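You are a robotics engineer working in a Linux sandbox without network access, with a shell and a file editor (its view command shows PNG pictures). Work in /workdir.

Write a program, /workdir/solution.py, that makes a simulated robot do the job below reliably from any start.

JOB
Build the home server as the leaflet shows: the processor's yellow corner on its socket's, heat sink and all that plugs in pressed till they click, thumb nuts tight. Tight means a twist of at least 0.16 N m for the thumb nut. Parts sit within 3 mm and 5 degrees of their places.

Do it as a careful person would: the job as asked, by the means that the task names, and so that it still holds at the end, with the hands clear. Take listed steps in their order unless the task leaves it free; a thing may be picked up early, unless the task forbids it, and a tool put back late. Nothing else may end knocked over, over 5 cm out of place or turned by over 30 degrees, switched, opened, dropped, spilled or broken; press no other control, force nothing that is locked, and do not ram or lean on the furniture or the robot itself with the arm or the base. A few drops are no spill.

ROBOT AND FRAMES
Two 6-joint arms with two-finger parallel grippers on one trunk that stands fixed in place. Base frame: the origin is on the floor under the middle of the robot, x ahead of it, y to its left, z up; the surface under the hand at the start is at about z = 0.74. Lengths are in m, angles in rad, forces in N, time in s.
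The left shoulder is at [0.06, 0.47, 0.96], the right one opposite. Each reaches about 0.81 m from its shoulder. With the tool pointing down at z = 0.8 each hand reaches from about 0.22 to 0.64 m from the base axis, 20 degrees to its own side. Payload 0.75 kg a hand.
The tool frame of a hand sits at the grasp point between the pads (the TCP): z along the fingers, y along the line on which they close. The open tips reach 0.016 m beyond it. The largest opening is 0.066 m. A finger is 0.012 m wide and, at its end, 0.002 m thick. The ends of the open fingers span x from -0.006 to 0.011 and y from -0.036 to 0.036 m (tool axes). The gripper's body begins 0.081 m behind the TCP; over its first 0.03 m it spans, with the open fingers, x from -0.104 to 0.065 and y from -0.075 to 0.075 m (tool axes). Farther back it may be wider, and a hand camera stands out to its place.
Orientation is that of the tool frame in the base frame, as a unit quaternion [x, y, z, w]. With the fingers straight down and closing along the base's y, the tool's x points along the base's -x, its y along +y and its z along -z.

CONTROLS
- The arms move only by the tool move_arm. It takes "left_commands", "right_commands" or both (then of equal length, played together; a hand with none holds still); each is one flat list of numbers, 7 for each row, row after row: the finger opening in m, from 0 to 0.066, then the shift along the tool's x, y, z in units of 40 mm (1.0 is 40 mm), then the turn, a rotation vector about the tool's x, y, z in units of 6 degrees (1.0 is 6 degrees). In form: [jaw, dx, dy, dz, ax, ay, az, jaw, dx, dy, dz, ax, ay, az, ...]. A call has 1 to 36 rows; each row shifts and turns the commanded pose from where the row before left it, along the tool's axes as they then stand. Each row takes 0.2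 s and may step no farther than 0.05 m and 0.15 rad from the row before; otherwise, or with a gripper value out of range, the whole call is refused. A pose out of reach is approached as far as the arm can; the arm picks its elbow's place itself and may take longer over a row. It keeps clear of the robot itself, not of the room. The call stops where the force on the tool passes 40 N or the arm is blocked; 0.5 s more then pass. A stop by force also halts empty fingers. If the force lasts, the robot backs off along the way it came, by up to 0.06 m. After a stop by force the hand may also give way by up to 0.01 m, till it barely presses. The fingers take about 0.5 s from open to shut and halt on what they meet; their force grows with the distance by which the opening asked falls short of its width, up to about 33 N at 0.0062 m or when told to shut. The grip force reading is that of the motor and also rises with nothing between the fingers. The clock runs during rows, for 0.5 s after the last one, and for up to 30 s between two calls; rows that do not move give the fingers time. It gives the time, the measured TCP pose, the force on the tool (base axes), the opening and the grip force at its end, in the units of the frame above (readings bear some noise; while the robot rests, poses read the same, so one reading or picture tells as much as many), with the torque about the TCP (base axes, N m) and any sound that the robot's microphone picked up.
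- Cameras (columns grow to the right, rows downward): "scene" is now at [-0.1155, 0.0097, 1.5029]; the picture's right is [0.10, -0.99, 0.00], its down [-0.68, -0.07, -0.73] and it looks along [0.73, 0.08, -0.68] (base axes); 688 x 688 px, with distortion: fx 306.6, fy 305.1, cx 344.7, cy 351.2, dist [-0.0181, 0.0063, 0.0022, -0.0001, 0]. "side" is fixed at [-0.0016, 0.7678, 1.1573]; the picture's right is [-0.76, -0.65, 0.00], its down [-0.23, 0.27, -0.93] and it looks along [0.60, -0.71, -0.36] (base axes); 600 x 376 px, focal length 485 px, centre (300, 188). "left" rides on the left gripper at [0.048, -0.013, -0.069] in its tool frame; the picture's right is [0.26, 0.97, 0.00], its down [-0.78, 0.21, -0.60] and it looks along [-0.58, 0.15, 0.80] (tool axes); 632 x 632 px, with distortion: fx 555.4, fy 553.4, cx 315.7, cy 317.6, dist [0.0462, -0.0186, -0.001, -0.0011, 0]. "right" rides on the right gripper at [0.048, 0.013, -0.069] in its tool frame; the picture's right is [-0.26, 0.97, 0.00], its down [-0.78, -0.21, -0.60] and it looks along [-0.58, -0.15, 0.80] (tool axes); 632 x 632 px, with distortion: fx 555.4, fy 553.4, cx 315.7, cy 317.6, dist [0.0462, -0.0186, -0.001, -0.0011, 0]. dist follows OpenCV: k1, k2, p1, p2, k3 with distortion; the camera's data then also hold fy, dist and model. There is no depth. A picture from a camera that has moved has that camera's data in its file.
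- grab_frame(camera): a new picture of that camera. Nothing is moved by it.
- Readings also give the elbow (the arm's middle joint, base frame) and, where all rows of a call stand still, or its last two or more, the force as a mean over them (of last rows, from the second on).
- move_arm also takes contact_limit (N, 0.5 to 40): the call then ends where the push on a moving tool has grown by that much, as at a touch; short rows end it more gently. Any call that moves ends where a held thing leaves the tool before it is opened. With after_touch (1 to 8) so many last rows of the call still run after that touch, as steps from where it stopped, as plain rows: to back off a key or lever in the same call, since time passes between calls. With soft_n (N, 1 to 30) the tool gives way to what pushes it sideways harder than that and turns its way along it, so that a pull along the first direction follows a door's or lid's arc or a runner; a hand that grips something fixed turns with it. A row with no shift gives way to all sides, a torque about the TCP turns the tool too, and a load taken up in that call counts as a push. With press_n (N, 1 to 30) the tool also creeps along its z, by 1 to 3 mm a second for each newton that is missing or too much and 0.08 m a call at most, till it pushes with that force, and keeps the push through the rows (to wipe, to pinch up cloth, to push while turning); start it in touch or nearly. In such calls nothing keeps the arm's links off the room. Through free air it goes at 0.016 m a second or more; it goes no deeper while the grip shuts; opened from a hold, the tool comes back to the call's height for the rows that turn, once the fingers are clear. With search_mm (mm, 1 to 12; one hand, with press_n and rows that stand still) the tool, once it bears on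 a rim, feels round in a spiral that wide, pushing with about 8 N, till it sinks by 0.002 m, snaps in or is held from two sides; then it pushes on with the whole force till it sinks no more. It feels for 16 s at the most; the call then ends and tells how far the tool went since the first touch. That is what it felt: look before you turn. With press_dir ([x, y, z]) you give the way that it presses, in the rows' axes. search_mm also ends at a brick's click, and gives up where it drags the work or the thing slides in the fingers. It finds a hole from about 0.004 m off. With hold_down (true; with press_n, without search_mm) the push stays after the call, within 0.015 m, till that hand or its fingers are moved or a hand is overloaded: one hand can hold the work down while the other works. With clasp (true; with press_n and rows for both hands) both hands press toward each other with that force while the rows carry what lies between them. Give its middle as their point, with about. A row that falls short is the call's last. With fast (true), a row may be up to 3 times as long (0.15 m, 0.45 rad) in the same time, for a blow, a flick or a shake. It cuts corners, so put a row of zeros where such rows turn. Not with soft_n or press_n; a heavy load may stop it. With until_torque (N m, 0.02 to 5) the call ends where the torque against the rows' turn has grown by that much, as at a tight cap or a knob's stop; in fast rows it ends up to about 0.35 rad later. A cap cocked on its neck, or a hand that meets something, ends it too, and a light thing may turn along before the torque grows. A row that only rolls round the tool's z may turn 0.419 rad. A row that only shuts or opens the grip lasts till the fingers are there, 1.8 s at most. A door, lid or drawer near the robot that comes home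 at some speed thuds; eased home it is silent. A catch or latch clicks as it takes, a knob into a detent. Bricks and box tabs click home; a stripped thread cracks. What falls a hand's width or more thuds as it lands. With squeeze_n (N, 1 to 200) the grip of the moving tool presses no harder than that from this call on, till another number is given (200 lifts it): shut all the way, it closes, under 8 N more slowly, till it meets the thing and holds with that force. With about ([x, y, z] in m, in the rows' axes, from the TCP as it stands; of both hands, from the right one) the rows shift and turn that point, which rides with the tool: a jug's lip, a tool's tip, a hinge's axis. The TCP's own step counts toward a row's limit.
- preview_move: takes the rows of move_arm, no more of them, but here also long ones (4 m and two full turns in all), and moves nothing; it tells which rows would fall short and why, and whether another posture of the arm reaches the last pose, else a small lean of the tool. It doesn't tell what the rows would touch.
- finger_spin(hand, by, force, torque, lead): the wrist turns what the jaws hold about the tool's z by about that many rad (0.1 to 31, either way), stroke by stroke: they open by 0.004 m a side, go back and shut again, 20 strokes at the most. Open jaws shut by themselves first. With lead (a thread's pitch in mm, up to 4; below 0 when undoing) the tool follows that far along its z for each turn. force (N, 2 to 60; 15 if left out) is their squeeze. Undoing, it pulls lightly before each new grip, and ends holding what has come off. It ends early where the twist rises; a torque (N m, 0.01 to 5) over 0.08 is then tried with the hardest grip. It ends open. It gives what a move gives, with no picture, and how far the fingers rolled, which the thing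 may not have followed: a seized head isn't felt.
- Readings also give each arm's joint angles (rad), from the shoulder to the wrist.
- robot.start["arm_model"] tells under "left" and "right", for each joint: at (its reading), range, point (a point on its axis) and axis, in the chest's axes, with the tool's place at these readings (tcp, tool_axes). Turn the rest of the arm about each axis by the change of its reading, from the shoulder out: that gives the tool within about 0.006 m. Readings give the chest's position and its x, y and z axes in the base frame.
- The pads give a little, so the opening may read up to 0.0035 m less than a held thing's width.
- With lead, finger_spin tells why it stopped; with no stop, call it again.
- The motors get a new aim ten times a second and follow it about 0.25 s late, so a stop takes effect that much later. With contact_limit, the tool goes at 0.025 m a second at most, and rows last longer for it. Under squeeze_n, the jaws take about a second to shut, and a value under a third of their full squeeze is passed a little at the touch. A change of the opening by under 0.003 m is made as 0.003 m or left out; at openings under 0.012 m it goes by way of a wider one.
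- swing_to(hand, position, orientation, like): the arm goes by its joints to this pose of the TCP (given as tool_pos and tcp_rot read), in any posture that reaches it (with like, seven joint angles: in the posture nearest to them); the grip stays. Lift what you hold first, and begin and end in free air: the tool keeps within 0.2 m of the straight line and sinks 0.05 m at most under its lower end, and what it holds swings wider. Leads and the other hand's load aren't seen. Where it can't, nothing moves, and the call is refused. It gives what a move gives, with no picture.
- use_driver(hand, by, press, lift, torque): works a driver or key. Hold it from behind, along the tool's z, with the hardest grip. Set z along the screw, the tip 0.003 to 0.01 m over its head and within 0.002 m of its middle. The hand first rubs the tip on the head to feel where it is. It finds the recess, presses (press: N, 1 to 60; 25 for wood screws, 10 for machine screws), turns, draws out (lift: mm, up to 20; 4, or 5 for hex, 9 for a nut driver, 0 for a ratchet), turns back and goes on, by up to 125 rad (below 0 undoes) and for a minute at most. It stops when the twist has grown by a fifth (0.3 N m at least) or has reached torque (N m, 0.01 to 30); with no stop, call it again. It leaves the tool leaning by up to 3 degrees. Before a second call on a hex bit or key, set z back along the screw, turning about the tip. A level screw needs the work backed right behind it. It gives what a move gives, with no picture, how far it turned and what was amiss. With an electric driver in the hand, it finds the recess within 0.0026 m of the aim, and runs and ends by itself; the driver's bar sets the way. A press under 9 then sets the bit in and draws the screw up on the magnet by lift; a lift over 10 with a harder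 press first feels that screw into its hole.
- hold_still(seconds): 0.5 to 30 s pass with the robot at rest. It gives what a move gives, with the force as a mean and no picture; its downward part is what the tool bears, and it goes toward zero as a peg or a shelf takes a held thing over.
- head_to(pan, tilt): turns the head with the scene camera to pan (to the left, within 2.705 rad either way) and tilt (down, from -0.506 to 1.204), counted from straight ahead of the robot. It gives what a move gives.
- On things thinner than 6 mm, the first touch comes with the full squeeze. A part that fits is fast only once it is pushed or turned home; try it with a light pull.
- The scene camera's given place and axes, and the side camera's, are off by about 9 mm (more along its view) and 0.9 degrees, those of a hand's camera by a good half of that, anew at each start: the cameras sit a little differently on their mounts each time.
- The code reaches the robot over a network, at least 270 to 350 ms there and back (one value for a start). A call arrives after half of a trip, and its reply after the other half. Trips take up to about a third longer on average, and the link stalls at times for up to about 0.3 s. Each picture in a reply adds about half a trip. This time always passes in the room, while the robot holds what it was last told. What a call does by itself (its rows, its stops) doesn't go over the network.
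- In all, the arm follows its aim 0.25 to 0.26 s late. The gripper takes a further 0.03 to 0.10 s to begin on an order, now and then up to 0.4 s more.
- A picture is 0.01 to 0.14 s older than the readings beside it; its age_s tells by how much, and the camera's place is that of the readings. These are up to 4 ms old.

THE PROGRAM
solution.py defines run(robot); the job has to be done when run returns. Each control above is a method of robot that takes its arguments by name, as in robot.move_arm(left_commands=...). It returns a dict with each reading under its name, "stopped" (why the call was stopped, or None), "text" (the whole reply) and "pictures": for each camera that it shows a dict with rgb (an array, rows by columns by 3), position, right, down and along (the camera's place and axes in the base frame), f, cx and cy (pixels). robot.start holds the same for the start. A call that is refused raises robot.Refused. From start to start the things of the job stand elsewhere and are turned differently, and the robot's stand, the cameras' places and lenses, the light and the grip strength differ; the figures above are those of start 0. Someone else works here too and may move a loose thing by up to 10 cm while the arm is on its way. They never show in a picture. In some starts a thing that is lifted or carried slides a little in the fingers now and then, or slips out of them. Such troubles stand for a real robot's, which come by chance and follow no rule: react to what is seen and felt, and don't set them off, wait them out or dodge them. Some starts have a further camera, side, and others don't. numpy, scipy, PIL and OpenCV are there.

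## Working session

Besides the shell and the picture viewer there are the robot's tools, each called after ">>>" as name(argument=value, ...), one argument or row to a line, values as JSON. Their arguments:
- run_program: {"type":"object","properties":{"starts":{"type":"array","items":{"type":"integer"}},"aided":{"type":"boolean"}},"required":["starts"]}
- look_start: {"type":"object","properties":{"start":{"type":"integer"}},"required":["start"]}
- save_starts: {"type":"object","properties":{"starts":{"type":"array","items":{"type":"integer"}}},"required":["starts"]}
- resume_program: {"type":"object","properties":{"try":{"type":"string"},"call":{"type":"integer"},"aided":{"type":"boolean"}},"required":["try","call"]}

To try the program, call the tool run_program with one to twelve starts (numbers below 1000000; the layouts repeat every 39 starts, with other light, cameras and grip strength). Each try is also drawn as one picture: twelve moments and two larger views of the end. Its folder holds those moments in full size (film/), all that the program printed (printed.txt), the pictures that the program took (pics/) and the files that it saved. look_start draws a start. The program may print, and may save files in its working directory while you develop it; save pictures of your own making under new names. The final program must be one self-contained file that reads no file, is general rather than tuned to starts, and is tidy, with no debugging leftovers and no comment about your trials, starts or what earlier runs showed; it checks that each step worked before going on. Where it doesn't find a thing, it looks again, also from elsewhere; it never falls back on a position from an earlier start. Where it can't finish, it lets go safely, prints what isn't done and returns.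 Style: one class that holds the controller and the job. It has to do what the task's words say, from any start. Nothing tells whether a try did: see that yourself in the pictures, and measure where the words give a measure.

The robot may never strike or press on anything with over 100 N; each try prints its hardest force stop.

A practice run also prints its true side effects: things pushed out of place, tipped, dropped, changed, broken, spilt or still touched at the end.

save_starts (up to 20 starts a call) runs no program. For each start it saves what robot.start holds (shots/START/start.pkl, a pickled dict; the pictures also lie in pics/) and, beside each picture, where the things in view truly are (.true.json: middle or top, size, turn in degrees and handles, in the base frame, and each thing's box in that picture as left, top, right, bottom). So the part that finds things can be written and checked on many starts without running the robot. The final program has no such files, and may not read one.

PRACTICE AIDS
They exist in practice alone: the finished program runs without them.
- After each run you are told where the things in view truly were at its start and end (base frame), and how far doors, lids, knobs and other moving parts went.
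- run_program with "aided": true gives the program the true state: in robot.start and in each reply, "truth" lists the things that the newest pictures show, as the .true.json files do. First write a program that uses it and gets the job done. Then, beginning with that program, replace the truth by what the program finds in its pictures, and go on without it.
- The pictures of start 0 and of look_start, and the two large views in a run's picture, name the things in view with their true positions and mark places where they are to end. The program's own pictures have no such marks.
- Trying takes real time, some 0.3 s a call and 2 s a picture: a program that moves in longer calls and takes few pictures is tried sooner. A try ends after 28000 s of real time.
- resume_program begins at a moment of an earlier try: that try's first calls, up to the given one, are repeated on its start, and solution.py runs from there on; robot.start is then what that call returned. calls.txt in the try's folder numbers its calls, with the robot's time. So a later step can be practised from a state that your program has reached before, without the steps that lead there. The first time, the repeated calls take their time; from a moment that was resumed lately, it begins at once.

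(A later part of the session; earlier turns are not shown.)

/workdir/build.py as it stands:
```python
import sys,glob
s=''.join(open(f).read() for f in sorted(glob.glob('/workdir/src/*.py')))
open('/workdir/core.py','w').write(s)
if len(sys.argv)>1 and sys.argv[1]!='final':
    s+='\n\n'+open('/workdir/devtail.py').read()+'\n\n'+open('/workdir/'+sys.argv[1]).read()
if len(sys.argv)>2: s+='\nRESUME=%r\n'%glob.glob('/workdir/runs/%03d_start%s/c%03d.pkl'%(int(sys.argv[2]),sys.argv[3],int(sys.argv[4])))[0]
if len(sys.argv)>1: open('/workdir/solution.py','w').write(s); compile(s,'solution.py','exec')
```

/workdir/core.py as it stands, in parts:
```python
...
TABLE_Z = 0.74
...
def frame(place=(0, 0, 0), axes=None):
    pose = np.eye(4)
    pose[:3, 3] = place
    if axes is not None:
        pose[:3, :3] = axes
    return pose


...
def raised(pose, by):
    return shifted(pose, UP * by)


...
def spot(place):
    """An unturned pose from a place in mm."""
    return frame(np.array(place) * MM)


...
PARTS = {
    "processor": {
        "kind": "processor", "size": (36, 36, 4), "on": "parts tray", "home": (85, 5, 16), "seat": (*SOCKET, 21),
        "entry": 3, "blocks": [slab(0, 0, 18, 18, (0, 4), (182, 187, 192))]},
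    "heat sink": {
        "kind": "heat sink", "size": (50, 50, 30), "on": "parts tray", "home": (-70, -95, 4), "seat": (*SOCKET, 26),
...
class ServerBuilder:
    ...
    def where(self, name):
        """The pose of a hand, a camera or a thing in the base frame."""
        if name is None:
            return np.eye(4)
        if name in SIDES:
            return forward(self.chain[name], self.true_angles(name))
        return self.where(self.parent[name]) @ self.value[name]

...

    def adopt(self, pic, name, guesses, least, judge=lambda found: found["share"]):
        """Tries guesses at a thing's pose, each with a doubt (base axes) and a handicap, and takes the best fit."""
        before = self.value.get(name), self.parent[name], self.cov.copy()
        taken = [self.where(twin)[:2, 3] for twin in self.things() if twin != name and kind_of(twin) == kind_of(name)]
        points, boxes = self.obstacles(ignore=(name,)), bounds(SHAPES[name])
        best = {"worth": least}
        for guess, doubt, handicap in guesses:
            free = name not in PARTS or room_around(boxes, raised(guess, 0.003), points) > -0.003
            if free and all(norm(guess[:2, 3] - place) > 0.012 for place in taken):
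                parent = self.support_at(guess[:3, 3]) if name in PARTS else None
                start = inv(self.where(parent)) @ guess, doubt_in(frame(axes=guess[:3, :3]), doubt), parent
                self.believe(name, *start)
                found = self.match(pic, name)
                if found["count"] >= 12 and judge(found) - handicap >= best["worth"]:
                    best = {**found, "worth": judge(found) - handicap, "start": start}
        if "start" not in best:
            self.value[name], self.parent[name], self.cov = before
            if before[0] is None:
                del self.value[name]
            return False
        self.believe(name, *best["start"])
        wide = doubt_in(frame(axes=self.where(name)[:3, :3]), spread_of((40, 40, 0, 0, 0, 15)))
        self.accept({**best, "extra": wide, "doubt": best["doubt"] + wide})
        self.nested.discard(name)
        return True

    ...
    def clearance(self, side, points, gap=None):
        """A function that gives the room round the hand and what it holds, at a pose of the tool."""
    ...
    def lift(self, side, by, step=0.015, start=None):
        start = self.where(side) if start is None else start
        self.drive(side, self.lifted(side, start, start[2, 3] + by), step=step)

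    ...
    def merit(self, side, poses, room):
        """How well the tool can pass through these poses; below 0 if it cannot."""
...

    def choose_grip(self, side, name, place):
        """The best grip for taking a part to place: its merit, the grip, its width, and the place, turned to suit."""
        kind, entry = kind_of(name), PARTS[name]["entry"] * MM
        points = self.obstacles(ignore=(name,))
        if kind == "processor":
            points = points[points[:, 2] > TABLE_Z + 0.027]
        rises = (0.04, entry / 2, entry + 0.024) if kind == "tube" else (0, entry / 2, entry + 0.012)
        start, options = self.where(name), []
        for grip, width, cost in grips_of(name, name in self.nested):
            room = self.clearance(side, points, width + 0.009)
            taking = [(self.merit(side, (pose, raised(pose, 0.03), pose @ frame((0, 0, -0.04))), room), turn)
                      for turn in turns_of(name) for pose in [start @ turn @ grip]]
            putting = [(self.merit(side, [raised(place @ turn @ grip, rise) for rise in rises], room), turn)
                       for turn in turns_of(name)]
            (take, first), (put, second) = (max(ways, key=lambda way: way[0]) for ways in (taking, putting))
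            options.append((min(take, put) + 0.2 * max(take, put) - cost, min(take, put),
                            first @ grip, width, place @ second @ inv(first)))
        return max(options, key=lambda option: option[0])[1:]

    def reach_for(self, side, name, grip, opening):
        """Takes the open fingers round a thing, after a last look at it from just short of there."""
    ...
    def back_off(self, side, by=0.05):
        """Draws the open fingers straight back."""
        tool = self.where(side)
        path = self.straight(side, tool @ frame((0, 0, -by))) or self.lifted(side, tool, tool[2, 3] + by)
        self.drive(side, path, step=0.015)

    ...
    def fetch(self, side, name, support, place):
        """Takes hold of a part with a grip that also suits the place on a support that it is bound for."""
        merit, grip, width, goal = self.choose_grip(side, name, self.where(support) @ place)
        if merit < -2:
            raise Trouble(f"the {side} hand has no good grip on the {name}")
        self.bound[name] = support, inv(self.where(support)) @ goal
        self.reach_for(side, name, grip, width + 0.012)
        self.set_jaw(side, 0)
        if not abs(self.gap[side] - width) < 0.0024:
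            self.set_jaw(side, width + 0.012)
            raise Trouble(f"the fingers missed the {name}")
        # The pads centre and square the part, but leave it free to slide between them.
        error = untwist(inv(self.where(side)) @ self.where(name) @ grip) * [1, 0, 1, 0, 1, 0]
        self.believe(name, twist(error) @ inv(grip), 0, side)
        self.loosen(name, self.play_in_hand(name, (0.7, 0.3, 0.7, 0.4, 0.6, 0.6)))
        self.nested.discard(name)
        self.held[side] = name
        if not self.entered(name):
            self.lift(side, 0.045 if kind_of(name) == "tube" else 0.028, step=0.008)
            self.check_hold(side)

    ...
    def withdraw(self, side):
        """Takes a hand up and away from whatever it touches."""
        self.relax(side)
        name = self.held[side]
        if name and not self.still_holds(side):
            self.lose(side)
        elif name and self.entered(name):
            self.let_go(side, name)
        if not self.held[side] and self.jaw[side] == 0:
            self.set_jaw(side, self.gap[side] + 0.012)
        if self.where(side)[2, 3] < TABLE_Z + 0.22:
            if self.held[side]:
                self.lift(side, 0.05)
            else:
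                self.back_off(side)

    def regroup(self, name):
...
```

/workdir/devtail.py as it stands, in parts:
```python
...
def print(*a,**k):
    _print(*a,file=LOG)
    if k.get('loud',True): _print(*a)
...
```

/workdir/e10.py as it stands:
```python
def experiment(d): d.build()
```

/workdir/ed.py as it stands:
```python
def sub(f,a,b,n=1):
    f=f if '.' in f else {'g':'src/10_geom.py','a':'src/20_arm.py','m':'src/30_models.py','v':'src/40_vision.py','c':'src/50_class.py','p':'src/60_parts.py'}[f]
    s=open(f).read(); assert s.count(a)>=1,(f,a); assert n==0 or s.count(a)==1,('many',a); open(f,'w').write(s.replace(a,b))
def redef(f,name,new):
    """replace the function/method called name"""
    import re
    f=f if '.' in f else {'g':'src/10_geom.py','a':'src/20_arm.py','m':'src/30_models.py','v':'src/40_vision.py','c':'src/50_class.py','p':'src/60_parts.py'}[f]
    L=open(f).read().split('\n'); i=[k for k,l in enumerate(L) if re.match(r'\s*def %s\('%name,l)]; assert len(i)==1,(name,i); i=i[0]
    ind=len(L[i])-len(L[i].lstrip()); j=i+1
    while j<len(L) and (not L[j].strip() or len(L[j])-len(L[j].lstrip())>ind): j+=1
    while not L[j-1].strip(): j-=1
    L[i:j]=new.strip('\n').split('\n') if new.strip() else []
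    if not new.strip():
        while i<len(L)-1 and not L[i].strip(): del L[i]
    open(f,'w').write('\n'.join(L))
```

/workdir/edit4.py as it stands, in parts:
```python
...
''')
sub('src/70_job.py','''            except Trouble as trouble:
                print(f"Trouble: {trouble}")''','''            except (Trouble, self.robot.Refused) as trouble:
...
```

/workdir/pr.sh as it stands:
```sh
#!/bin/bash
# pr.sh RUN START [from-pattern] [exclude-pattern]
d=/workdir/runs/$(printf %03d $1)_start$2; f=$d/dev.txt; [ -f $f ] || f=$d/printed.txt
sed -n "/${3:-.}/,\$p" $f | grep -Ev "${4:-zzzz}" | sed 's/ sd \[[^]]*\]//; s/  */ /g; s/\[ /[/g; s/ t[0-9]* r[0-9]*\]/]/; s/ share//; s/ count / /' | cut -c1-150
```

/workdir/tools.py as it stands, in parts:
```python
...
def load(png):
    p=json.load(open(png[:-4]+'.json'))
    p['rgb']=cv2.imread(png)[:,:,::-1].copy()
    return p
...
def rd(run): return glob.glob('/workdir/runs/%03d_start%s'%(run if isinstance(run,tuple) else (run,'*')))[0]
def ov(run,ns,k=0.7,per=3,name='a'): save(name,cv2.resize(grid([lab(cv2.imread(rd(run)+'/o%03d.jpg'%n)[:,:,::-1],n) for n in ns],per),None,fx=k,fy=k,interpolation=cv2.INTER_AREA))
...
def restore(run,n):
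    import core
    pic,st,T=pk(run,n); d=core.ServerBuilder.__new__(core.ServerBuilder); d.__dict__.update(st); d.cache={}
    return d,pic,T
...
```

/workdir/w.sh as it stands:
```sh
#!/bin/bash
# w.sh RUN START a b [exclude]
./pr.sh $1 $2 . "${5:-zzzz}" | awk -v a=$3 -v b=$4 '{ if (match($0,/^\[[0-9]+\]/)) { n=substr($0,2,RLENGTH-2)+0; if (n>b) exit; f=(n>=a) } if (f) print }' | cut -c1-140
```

```bash
cd /workdir && python3 - <<'E'
from tools import *
ov((47,271),[119,120,121],0.65,3)
import pickle
L=pickle.load(open(rd((47,271))+'/log.pkl','rb'))
for k in range(531,544):
    c,a,r=L[k-1]; print(k,c,len(a.get('right_commands',[]))//7,r.get('right_tool_pos'),r.get('right_finger_gap'),r.get('right_force'),r.get('heard'))
E
```

```text
531 move_arm 3 [0.2806, 0.1184, 0.9948] 0.0137 [2.6, 6.7, -2.8] None
532 move_arm 0 [0.2803, 0.119, 0.9977] 0.0137 [2.8, 6.1, -2.4] None
533 grab_frame 0 None None None None
534 move_arm 4 [0.2795, 0.1192, 0.9873] 0.0137 [6.9, 18.7, 3.2] None
535 move_arm 3 [0.2797, 0.1193, 0.9872] 0.0137 [5.5, 16.0, 4.5] None
536 move_arm 4 [0.2818, 0.1235, 0.9868] 0.0137 [-3.7, -11.5, 5.8] None
537 move_arm 3 [0.2818, 0.1236, 0.9867] 0.0137 [3.0, 8.4, 13.6] None
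538 move_arm 3 [0.2809, 0.1226, 0.9868] 0.0137 [-0.1, 0.5, 11.8] None
539 move_arm 0 [0.2808, 0.1224, 0.9868] 0.0137 [0.4, 1.0, 11.7] None
540 move_arm 2 [0.28, 0.1212, 0.9867] 0.0137 [3.9, 10.5, 12.4] None
541 move_arm 0 [0.2801, 0.1212, 0.9867] 0.0137 [2.5, 9.2, 11.7] None
542 move_arm 26 [0.36, -0.3615, 1.047] 0.0133 [8.8, 3.2, 2.3] None
543 grab_frame 0 None None None None
```

View /workdir/v/a.png

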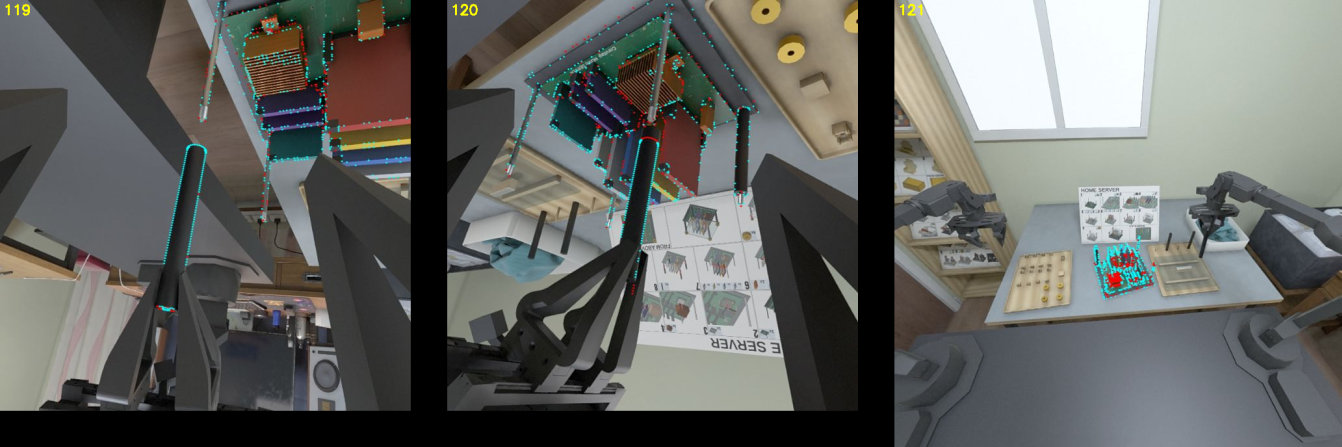

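```bash
cd /workdir && for s in 267 264; do ./pr.sh 47 $s "MARK tidy" "pic |settle|roll|GRIP|NUT|haul left" | head -42 | cut -c1-125; echo; done; ./pr.sh 47 267 "install far right th" "pic |settle|haul|roll jaw 37" | head -30 | cut -c1-125
```

```text
[1034] MARK tidy
[1034] MARK shove chassis
[1036] HOLD chassis 9 of 9 left [-102.2 82.0 62.2] tilt 40 right [102.2 82.1 62.2] tilt 40 goal [360.6 -120.6] -92.2
[1048] haul right pull [0. 0.] F [3.5 2.7 3. ] gap 13.3 at [438.0 -89.0 794.7]
[1049] haul right pull [-1.5 -3.3] F [15.7 16.9 -9.4] gap 13.7 at [434.7 -95.2 794.7]
[1050] haul right pull [-0.9 -5.4] F [13.1 18.1 -7.5] gap 13.7 at [428.0 -110.9 794.7]
[1051] haul right pull [0.8 -7.3] F [8.2 18.7 -6.6] gap 13.7 at [423.8 -125.6 795.0]
[1052] haul right pull [2.3 -9.8] F [1.9 22.2 -7.5] gap 13.7 at [423.2 -140.3 795.2]
 !call 1053 move_arm stopped in row 5 (right hand): the arm was blocked; the commanded pose is now the measured one
[1062] POS chassis [361.3 -48.4 741.5] yaw -99.1 tilt 0.1
[1062] MARK shove chassis
[1062] HOLD chassis 6 of 6 left [-102.2 82.0 62.2] tilt 40 right [102.1 82.2 62.2] tilt 40 goal [360.6 -120.6] -92.2
[1075] haul right pull [0. 0.] F [6.4 2. 2.8] gap 13.7 at [424.1 -155.7 795.6]
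[1076] haul right pull [-1.1 -3.1] F [14. 14.5 -9. ] gap 13.7 at [422.9 -157.5 795.5]
[1077] haul right pull [0.1 -5.1] F [6.6 13.4 -8.9] gap 13.3 at [418.7 -169.1 796.1]
[1078] haul right pull [2.3 -7.2] F [-5.9 12.5 -8.9] gap 13.7 at [417.7 -179.5 796.5]
[1079] haul right pull [4.2 -9.9] F [-16.1 14.2 0.7] gap 13.7 at [420.2 -190.1 796.4]
 !call 1080 move_arm stopped in row 5 (right hand): the arm was blocked; the commanded pose is now the measured one
[1089] POS chassis [364.6 -86.0 741.4] yaw -101.4 tilt 0.1
[1089] MARK shove chassis
[1089] HOLD chassis 5 of 5 left [-102.2 82.0 62.2] tilt 40 right [102.1 82.2 62.2] tilt 40 goal [360.6 -120.6] -92.2
[1099] haul right pull [0. 0.] F [9.5 2.9 4.9] gap 13.7 at [421.5 -198.0 795.6]
[1100] haul right pull [0.1 -1.2] F [-10.9 -0.1 3.3] gap 13.7 at [421.5 -198.3 795.7]
[1101] haul right pull [0.6 -3.5] F [-11.9 4. 1.9] gap 13.7 at [421.6 -199.3 795.7]
[1102] haul right pull [2. -5.8] F [-15.6 6.3 2.7] gap 13.7 at [421.0 -202.3 796.1]
[1103] haul right pull [4.2 -8.5] F [-21.4 10.1 3.8] gap 13.7 at [421.4 -205.1 796.1]
[1104] haul right pull [6.5 -10.4] F [-17.2 15.4 -0.4] gap 13.7 at [422.6 -208.0 796.2]
 !call 1105 move_arm stopped in row 3 (right hand): the arm was blocked; the commanded pose is now the measured one
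[1111] TRAVEL risk 0.32
[1114] POS chassis [361.2 -104.6 741.4] yaw -97.4 tilt 0.1
[1114] MARK shove parts tray
[1116] HOLD parts tray 9 of 9 left [-128.2 13.0 22.0] tilt 0 goal [400.6 165.6] -90.2
[1137] POS parts tray [400.7 165.0 740.7] yaw -89.7 tilt 0.1
The server is built.
[1137] end {'move_arm': 1454, 'grab_frame': 213} cpu 396

[1033] MARK tidy
[1033] MARK shove chassis
[1035] HOLD chassis 5 of 5 left [-104.0 82.0 55.9] tilt 55 right [102.2 82.1 62.2] tilt 40 goal [396.7 -64.7] -92.0
[1047] haul right pull [0. 0.] F [-12.4 -7.5 2.9] gap 13.2 at [474.7 -109.6 793.6]
[1048] haul right pull [-1.6 -3. ] F [16. 12.4 -9.3] gap 13.5 at [471.9 -114.1 793.9]
[1049] haul right pull [-1.8 -5.7] F [12.1 15.7 -8.4] gap 13.5 at [465.7 -125.0 793.9]
[1050] haul right pull [-0.8 -8.3] F [9.8 19.3 -8.7] gap 13.9 at [461.2 -136.9 794.1]
[1051] haul right pull [0.7 -10.6] F [5.2 21.7 -6.7] gap 13.9 at [459.7 -150.8 794.1]
 !call 1052 move_arm stopped in row 3 (right hand): the arm was blocked; the commanded pose is now the measured one
[1058] TRAVEL risk 0.20
[1061] POS chassis [396.4 -42.2 740.9] yaw -99.4 tilt 0.0
[1061] MARK shove chassis
[1062] HOLD chassis 4 of 4 left [-104.0 82.0 55.9] tilt 55 right [102.2 82.1 62.2] tilt 40 goal [396.7 -64.7] -92.0
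[1075] haul right pull [0. 0.] F [-7.5 -2.6 3.6] gap 13.9 at [458.2 -149.3 793.8]
[1076] haul right pull [0.7 -0.4] F [-15.9 -3.7 3.7] gap 13.9 at [458.3 -149.5 793.8]
[1077] haul right pull [2.1 -1.3] F [-19.7 -4.3 5.1] gap 13.5 at [458.3 -149.8 793.8]
[1078] haul right pull [4.2 -2.4] F [-25.6 -2.5 5.7] gap 13.5 at [458.6 -150.2 793.8]
[1079] haul right pull [6.1 -3.7] F [-29.6 -0.4 6. ] gap 13.5 at [458.9 -150.0 793.8]
[1080] haul right pull [7. -5.6] F [-15.3 7.6 -2.6] gap 13.5 at [461.7 -150.3 793.8]
[1081] haul right pull [6.4 -7.8] F [-10.7 12.2 0.5] gap 13.9 at [467.4 -152.7 794.3]
[1091] POS chassis [398.3 -55.9 740.8] yaw -92.9 tilt 0.0
[1091] MARK shove parts tray
[1091] HOLD parts tray 8 of 8 left [-128.2 13.0 22.0] tilt 0 goal [494.2 204.5] -90.0
[1109] POS parts tray [495.5 203.3 741.2] yaw -90.0 tilt 0.0
The server is built.
[1110] end {'move_arm': 1366, 'grab_frame': 206} cpu 355

[660] MARK install far right thumb nut
[660] GRIP left far right thumb nut merit 0.83 [0.1 -0.0 20.3] tilt 16 take 16 put 16
[660] GRIP right far right thumb nut merit -9.00 [0.0 0.0 19.0] tilt 0 take 0 put 0
[661] GRIP left far right thumb nut merit 0.83 [0.1 -0.0 20.3] tilt 16 take 16 put 16
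[677] bear [-0. -0. -2.] F [1. -2.4 6. ] [0.1 -0.0 0.1 -0.5 -0.2 0.1] gap 23.2
[680] GRIP right far right thumb nut merit 0.94 [0.0 0.0 19.0] tilt 0 take 0 put 0
[694] SIGHT 0.84 far right thumb nut [3.8 -0.4 37.4 -0.2 -0.5 -0.4]
[697] SIGHT 0.88 far right thumb nut [-0.2 -1.6 14.5 -0.3 0.7 0.2]
[702] bear [0. 0. 0.] F [-2.2 -1.9 2.7] [-0.2 0.1 6.5 -0.4 0.5 0.1] gap 22.8
[703] bear [1.5 0. -3. ] F [5.2 6.4 11.4] [-0.1 0.3 6.4 -0.2 0.4 -0.0] gap 22.8
[704] MARK screw far right thumb nut
 !call 709 move_arm stopped in row 6 (right hand): the held thing left the tool; the commanded pose is now the measured one
[709] roll jaw 0 to 2.80 q6 -0.888 Mz -0.13 gap 0.0 stop
[722] roll jaw 0 to 0.00 q6 -0.014 Mz 0.20 gap 23.6 
[722] TWIST 0.12 far right thumb nut
[728] roll jaw 0 to 0.17 q6 0.154 Mz 0.14 gap 23.9 
[728] TWIST -0.02 far right thumb nut
[734] roll jaw 0 to 0.34 q6 0.325 Mz 0.16 gap 23.6 
[734] TWIST 0.00 far right thumb nut
[741] roll jaw 0 to 2.80 q6 2.786 Mz 0.17 gap 22.8 
[744] roll jaw 0 to 2.80 q6 2.780 Mz 0.16 gap 22.8 
[747] roll jaw 0 to 2.80 q6 2.777 Mz 0.17 gap 23.2 
[749] roll jaw 0 to 2.80 q6 2.780 Mz 0.24 gap 22.8 
[753] roll jaw 0 to 2.80 q6 2.782 Mz 0.17 gap 23.2 
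[755] roll jaw 0 to 2.80 q6 2.782 Mz 0.20 gap 23.6 
 !call 757 move_arm stopped in row 14 (right hand): the torque grew by the amount asked; the commanded pose is now the measur
[757] roll jaw 0 to 2.80 q6 -0.714 Mz -0.29 gap 23.6 stop
[763] roll jaw 0 to 0.00 q6 -0.030 Mz 0.58 gap 23.2 
[763] TWIST 0.46 far right thumb nut
[766] SITS far right thumb nut True [-0.1 -0.2 -0.7 0.1 0.0 -0.0]
```

```bash
cd /workdir && ./w.sh 47 263 150 250 "pic |haul|roll|HOLD|settle" | cut -c1-115 | head -50; echo; ./w.sh 47 269 625 700 "pic |haul|roll|HOLD|settle" | cut -c1-115 | head -40
```

```text
[150] bear [0. 0. 0.] F [-6. 8.4 4.8] [0.6 0.8 11.4 0.4 -0.1 0.2] gap 49.6
[151] bear [-0. -0. -4.] F [-3.1 4.8 6.8] [0.6 0.8 11.4 0.4 -0.1 0.2] gap 49.6
[152] bear [2. 0. -4.] F [3.8 -5.3 9.4] [0.9 1.0 11.3 0.0 -0.1 0.4] gap 49.6
[155] SIGHT 0.75 heat sink [1.5 3.4 20.1 0.2 0.1 0.8]
[161] SIGHT 0.74 heat sink [-0.4 -0.5 17.1 -0.4 -0.3 -0.2]
[167] bear [0. 0. 0.] F [6. -9.3 -1. ] [2.1 1.6 11.7 1.1 -2.2 0.4] gap 49.6
[168] bear [-0. -0. -4.] F [-7. 10.9 7.3] [0.7 1.4 11.4 -0.0 -0.4 0.4] gap 49.6
[169] bear [2. 0. -4.] F [-4. 5.4 5.7] [3.7 4.8 11.0 0.3 -1.0 0.5] gap 49.6
[172] SIGHT 0.73 heat sink [4.2 7.1 22.2 0.2 -0.1 1.1]
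[176] SIGHT 0.76 heat sink [-0.8 0.5 15.3 -0.9 0.2 0.2]
[181] bear [0. 0. 0.] F [7.5 -9.2 -2.4] [3.3 1.9 11.5 1.2 -1.5 0.0] gap 49.6
[182] bear [-0. -0. -4.] F [-6.8 10.5 8. ] [1.5 1.0 11.3 0.3 -0.2 0.2] gap 49.6
[183] bear [2. 0. -4.] F [1.6 -0.7 8.8] [3.8 2.0 11.2 0.5 -0.3 0.1] gap 49.6
[186] SIGHT 0.74 heat sink [5.4 2.0 25.6 0.6 -0.4 0.2]
[192] SIGHT 0.77 heat sink [-0.9 1.0 15.6 0.5 -0.5 0.1]
[198] bear [0. 0. 0.] F [7. -11.2 -5. ] [2.9 2.6 12.6 1.1 -1.9 0.1] gap 49.6
[199] bear [-0. -0. -4.] F [-6.7 9.5 3. ] [0.2 0.6 11.4 0.1 -0.3 -0.0] gap 49.6
[200] bear [2. 0. -4.] F [-1.4 2.2 4.6] [3.8 5.5 11.4 0.6 -1.1 0.5] gap 49.6
Trouble: the heat sink does not go in
[202] REGROUP heat sink
[202] MARK regroup
 !call 204 move_arm stopped in row 7 (left hand): the held thing left the tool; the commanded pose is now the measu
Trouble: the left hand was stopped on its way
[204] REGROUP heat sink
[204] MARK regroup
[215] MARK install heat sink
[216] GRIP left heat sink merit -1.25 [-0.0 -3.0 28.0] tilt 0 take 26 put 0
[227] SIGHT 0.62 heat sink [0.5 -2.0 17.6 -0.7 0.5 0.4]
[230] SIGHT 0.58 heat sink [-0.5 0.2 15.2 -0.1 0.7 -0.0]
[231] bear [0. 0. 0.] F [-3.4 5.5 0.9] [0.5 -0.6 8.6 -0.2 0.7 -0.2] gap 49.6
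[232] bear [-0. -0. -4.] F [0.7 -1.7 1.2] [0.6 -0.5 2.6 0.0 0.4 -0.1] gap 49.6
[233] bear [-0. -0. -10.] F [-0.7 0.5 10.9] [0.7 -0.4 0.8 0.2 0.3 -0.2] gap 49.6
[234] bear [-0. -0. -18.] F [-3.7 2.8 20.3] [0.9 -0.2 0.5 0.0 0.1 -0.3] gap 49.6
 !heard 235 snap
[235] bear [-0. -0. -25.] F [-4.4 3.6 24.2] [0.7 -0.7 -0.5 -0.3 0.0 -0.3] gap 49.6
[236] bear [-0. -0. -28.] F [-4.6 3.9 29.7] [0.8 -0.6 -0.5 -0.3 -0.0 -0.3] gap 49.6
[240] SITS heat sink True [0.3 0.0 -0.2 -0.5 1.5 -0.0]
[240] MARK install first memory module
[240] GRIP left first memory module merit 1.69 [0.0 3.0 34.0] tilt 0 take 0 put 0
[240] GRIP left first memory module merit 1.67 [0.0 3.0 34.0] tilt 0 take 0 put 0

[636] SIGHT 0.82 far right thumb nut [6.3 -0.7 41.0 -0.2 -0.2 -0.6]
[641] SIGHT 0.83 far right thumb nut [0.0 -0.5 15.8 0.2 -0.6 -0.1]
[644] bear [0. 0. 0.] F [11.9 11.9 2.3] [0.7 1.4 10.8 1.3 -1.0 0.0] gap 23.9
[645] bear [-0. -0. -4.] F [13.3 12.2 3.9] [0.8 1.4 10.8 1.4 -1.2 0.1] gap 23.9
[646] bear [2. 0. -4.] F [10.3 9.3 4. ] [0.9 -1.2 10.7 1.2 -1.1 -0.3] gap 23.9
[649] SIGHT 0.81 far right thumb nut [1.0 -2.0 35.8 0.5 -0.8 -0.4]
[652] SIGHT 0.84 far right thumb nut [-0.2 -0.6 13.8 -0.6 -0.1 0.1]
[653] bear [0. 0. 0.] F [-8.5 -8.7 0.9] [0.2 1.8 10.6 -0.3 -0.2 0.1] gap 23.9
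[654] bear [-0. -0. -4.] F [-1.1 -1.4 5.9] [0.3 1.8 10.6 -0.3 -0.1 0.1] gap 23.9
[655] bear [2. 0. -4.] F [2.9 2.8 8.9] [0.2 1.9 10.5 -0.4 -0.0 0.1] gap 23.9
[658] SIGHT 0.77 far right thumb nut [1.3 1.7 38.8 -0.3 -0.1 0.1]
[661] SIGHT 0.81 far right thumb nut [1.3 -0.0 16.7 -0.0 -0.3 -0.2]
[666] bear [0. 0. 0.] F [12.8 13. 0.1] [0.3 0.8 8.5 0.9 -0.3 -0.2] gap 23.9
[667] bear [1.5 0. -3. ] F [-1.6 -1.2 -4.8] [0.2 -0.4 7.6 0.9 -0.2 0.1] gap 23.9
[670] SIGHT 0.79 far right thumb nut [-0.9 1.2 38.7 -0.3 -0.1 0.9]
[673] SIGHT 0.78 far right thumb nut [0.3 -1.2 17.3 0.3 -0.6 0.2]
[679] bear [0. 0. 0.] F [-3.6 -3.3 2.4] [1.1 1.0 10.6 -0.0 -0.6 0.0] gap 23.9
[680] bear [-0. -0. -4.] F [-8. -7.7 1.9] [0.9 0.7 10.6 -0.1 -0.3 -0.2] gap 23.9
[681] bear [2. 0. -4.] F [7. 7.3 9.5] [2.6 1.3 10.5 0.0 -0.1 -0.4] gap 23.9
Trouble: the far right thumb nut does not go in
[683] REGROUP far right thumb nut
[683] MARK regroup
[691] HUNT 153 chassis False 
[691] MARK install far right thumb nut
[696] SIGHT 0.82 far right thumb nut [4.2 -3.2 29.9 -1.2 0.4 -0.3]
[700] SIGHT 0.82 far right thumb nut [-0.3 -0.7 15.9 -0.1 0.3 -0.1]
```

```bash
cd /workdir && python3 - <<'E'
import re,glob,collections
for f in sorted(glob.glob('runs/0[34]*_*/dev.txt')):
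    run=int(f[5:8])
    if run<36 or run in (44,46): continue
    t=open(f).read(); ev=[]; cur=''
    for l in t.split('\n'):
        m=re.search(r'MARK (install|screw|shove|tidy) ?(.*)',l)
        if m: cur=(m.group(1)[:2]+':' if m.group(1)!='install' else '')+' '.join(m.group(2).split()[-2:])
        if 'held thing left' in l or 'slipped out' in l: ev.append(cur)
    ok='server is built' in t
    if ev or not ok: print(f[5:17],'OK ' if ok else 'BAD',ev,'' if ok else (re.findall(r'Stopped: ([^.]*)',t) or ['?'])[0][:50])
E
```

```text
036_start6/d BAD [] ?
037_start106 BAD [] the clear cover is not to be found
038_start129 BAD [] the far right thumb nut could not be fitted
039_start123 OK  ['sc:thumb nut'] 
039_start132 BAD [] the far right thumb nut could not be fitted
039_start135 BAD [] the far right thumb nut could not be fitted
039_start142 OK  ['spacer tube', 'spacer tube', 'sc:thumb nut'] 
039_start144 BAD [] the near left spacer tube could not be fitted
039_start153 BAD [] the boot stick could not be fitted
040_start156 BAD ['sc:thumb nut'] the far right thumb nut could not be fitted
040_start159 OK  ['thumb nut'] 
040_start160 BAD [] the processor could not be fitted
040_start174 OK  ['sh:chassis'] 
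041_start177 BAD [] the heat sink could not be fitted
041_start185 BAD ['thumb nut'] the far right thumb nut could not be fitted
042_start177 BAD [] the far right spacer tube could not be fitted
042_start185 OK  ['yellow drive'] 
042_start212 BAD ['thumb nut'] the near left thumb nut could not be fitted
043_start212 OK  ['sc:thumb nut'] 
045_start234 BAD ['heat sink', 'thumb nut'] the far right thumb nut could not be fitted
045_start239 BAD ['red drive'] the red drive could not be fitted
045_start240 OK  ['heat sink'] 
045_start242 BAD [] the far right thumb nut could not be fitted
045_start245 BAD ['sc:thumb nut'] the far right thumb nut could not be fitted
045_start250 BAD ['sc:thumb nut', 'thumb nut', 'thumb nut'] the near right thumb nut could not be fitted
047_start263 OK  ['heat sink'] 
047_start265 BAD [] the processor could not be fitted
047_start266 OK  ['thumb nut', 'sh:parts tray'] 
047_start267 OK  ['sc:thumb nut'] 
```

```bash
cd /workdir && cp -r src old/src_047 && python3 - <<'E'
from ed import *
sub('src/70_job.py','''        if self.where(side)[2, 3] < TABLE_Z + 0.22:
            if self.held[side]:
                self.lift(side, 0.05)
            else:
                self.back_off(side)
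''','''        if self.where(self.held[side] or side)[2, 3] < TABLE_Z + 0.22:
            if self.held[side]:
                self.lift(side, 0.05)
            else:
                self.back_off(side)
''')
sub('p','''    def choose_grip(self''','''    def berth(self, name):
        """By how much the fingers open beyond a part; the least touch would tip the processor off its pedestal."""
        return 0.024 if name == "processor" and name in self.nested else 0.012

    def choose_grip(self''')
sub('p','''            room = self.clearance(side, points, width + 0.009)
            taking = [(self.merit(side, (pose, raised(pose, 0.03), pose @ frame((0, 0, -0.04))), room), turn)
''','''            wide, room = (self.clearance(side, points, width + more) for more in (self.berth(name) - 0.003, 0.009))
            taking = [(self.merit(side, (pose, raised(pose, 0.03), pose @ frame((0, 0, -0.04))), wide), turn)
''')
sub('p','''self.reach_for(side, name, grip, width + 0.012)''','''self.reach_for(side, name, grip, width + self.berth(name))''')
sub('c','''    def adopt(self, pic, name, guesses, least, judge=lambda found: found["share"]):''','''    def adopt(self, pic, name, guesses, least, judge=lambda found: found["share"] * min(found["count"] / 30, 1)):''')
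E
python3 build.py; cat > t68.py <<'E'
from tools import *
from core import *
import re,sys
for f in sorted(glob.glob('runs/04[357]_*/dev.txt')):
    run=(int(f[5:8]),f.split('start')[1][:-8]); t=open(f).read()
    m=re.search(r'GRIP left processor (merit .*?)\n.*?pic (\d+) left',t,re.S)
    d,pic,T=restore(run,int(m.group(2))); r=d.choose_grip('left','processor',d.where('chassis')@spot(PARTS['processor']['seat']))
    print(run,m.group(1)[:38],'-> %.2f'%r[0],np.round(r[1][:3,3]*1e3,1))
E
python3 t68.py | awk '{$1=$1};1' | cut -c1-90; grep -h "HUNT.*True" runs/04[3567]*/dev.txt | grep -Ev "chassis|tray|cover" | cut -c1-90 | head -20
```

```text
(43, '177') merit -1.18 [-3.0 0.0 13.0] tilt 0 -> -1.18 [-3. 0. 13.]
(43, '212') merit -1.18 [-3.0 0.0 13.0] tilt 0 -> -1.18 [-3. 0. 13.]
(43, '233') merit -1.18 [-3.0 0.0 13.0] tilt 0 -> -1.18 [-3. 0. 13.]
(43, '243') merit -1.18 [-3.0 0.0 13.0] tilt 0 -> -1.18 [-3. 0. 13.]
(43, '244') merit -1.18 [ 3.0 0.0 13.0] tilt 0 -> -1.18 [ 3. 0. 13.]
(43, '246') merit -1.18 [-3.0 0.0 13.0] tilt 0 -> -1.18 [-3. 0. 13.]
(43, '247') merit -1.18 [-3.0 0.0 13.0] tilt 0 -> -1.18 [-3. 0. 13.]
(43, '249') merit -1.18 [-3.0 0.0 13.0] tilt 0 -> -1.18 [-3. 0. 13.]
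(43, '251') merit -1.18 [-3.0 0.0 13.0] tilt 0 -> -1.18 [-3. 0. 13.]
(43, '255') merit -1.18 [-3.0 0.0 13.0] tilt 0 -> -1.18 [-3. 0. 13.]
(43, '261') merit -1.18 [-3.0 0.0 13.0] tilt 0 -> -1.18 [-3. 0. 13.]
(43, '262') merit -1.18 [-3.0 0.0 13.0] tilt 0 -> -1.18 [-3. 0. 13.]
(45, '234') merit -1.18 [-3.0 0.0 13.0] tilt 0 -> -1.18 [-3. 0. 13.]
(45, '235') merit -1.18 [-3.0 0.0 13.0] tilt 0 -> -1.18 [-3. 0. 13.]
(45, '236') merit -1.18 [-3.0 0.0 13.0] tilt 0 -> -1.18 [-3. 0. 13.]
(45, '237') merit -1.18 [-3.0 0.0 13.0] tilt 0 -> -1.18 [-3. 0. 13.]
(45, '238') merit -1.18 [ 3.0 0.0 13.0] tilt 0 -> -1.18 [ 3. 0. 13.]
(45, '239') merit -1.18 [-3.0 0.0 13.0] tilt 0 -> -1.18 [-3. 0. 13.]
(45, '240') merit -1.18 [-3.0 0.0 13.0] tilt 0 -> -1.18 [-3. 0. 13.]
(45, '241') merit -1.18 [ 3.0 0.0 13.0] tilt 0 -> -1.18 [ 3. 0. 13.]
(45, '242') merit -1.18 [-3.0 0.0 13.0] tilt 0 -> -1.18 [-3. 0. 13.]
(45, '245') merit -1.18 [-3.0 0.0 13.0] tilt 0 -> -1.18 [-3. 0. 13.]
(45, '248') merit -1.18 [-3.0 0.0 13.0] tilt 0 -> -1.18 [-3. 0. 13.]
(45, '250') merit -1.18 [-3.0 0.0 13.0] tilt 0 -> -1.18 [-3. 0. 13.]
(47, '263') merit -1.18 [-3.0 0.0 13.0] tilt 0 ta -> -1.18 [-3. 0. 13.]
(47, '264') merit -1.18 [-3.0 0.0 13.0] tilt 0 ta -> -1.18 [-3. 0. 13.]
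(47, '265') merit -1.18 [-3.0 0.0 13.0] tilt 0 ta -> -1.18 [-3. 0. 13.]
(47, '266') merit -1.18 [-3.0 0.0 13.0] tilt 0 ta -> -1.18 [-3. 0. 13.]
(47, '267') merit -1.18 [ 3.0 0.0 13.0] tilt 0 ta -> -1.18 [ 3. 0. 13.]
(47, '268') merit -1.18 [ 3.0 0.0 13.0] tilt 0 ta -> -1.18 [ 3. 0. 13.]
(47, '269') merit -1.18 [ 3.0 0.0 13.0] tilt 0 ta -> -1.18 [ 3. 0. 13.]
(47, '270') merit -1.18 [ 3.0 0.0 13.0] tilt 0 ta -> -1.18 [ 3. 0. 13.]
(47, '271') merit -1.18 [-3.0 0.0 13.0] tilt 0 ta -> -1.18 [-3. 0. 13.]
(47, '272') merit -1.18 [-3.0 0.0 13.0] tilt 0 ta -> -1.18 [-3. 0. 13.]
(47, '273') merit -1.18 [-3.0 0.0 13.0] tilt 0 ta -> -1.18 [-3. 0. 13.]
(47, '274') merit -1.18 [-3.0 0.0 13.0] tilt 0 ta -> -1.18 [-3. 0. 13.]
[686 t1492 r1439] HUNT 142 far right thumb nut True [28.3 25.7 -1.2 -0.1  0.1  0.0]
[91 t246 r417] HUNT 20 processor True [47.2 96.4 -0.3  0.1  0.1 41.0]
[103 t295 r514] HUNT 24 processor True [ -39.5  -32.1   -3.4   -0.3   -0.1 -131.1]
[115 t346 r637] HUNT 28 processor True [ 21.6  -0.2  -3.2  -1.1  -0.4 -90.8]
```

```bash
cd /workdir && awk 'length>120' src/*.py; python3 build.py e10.py && python3 -c "import ast;ast.parse(open('solution.py').read())"
```

```text
(no output)
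```

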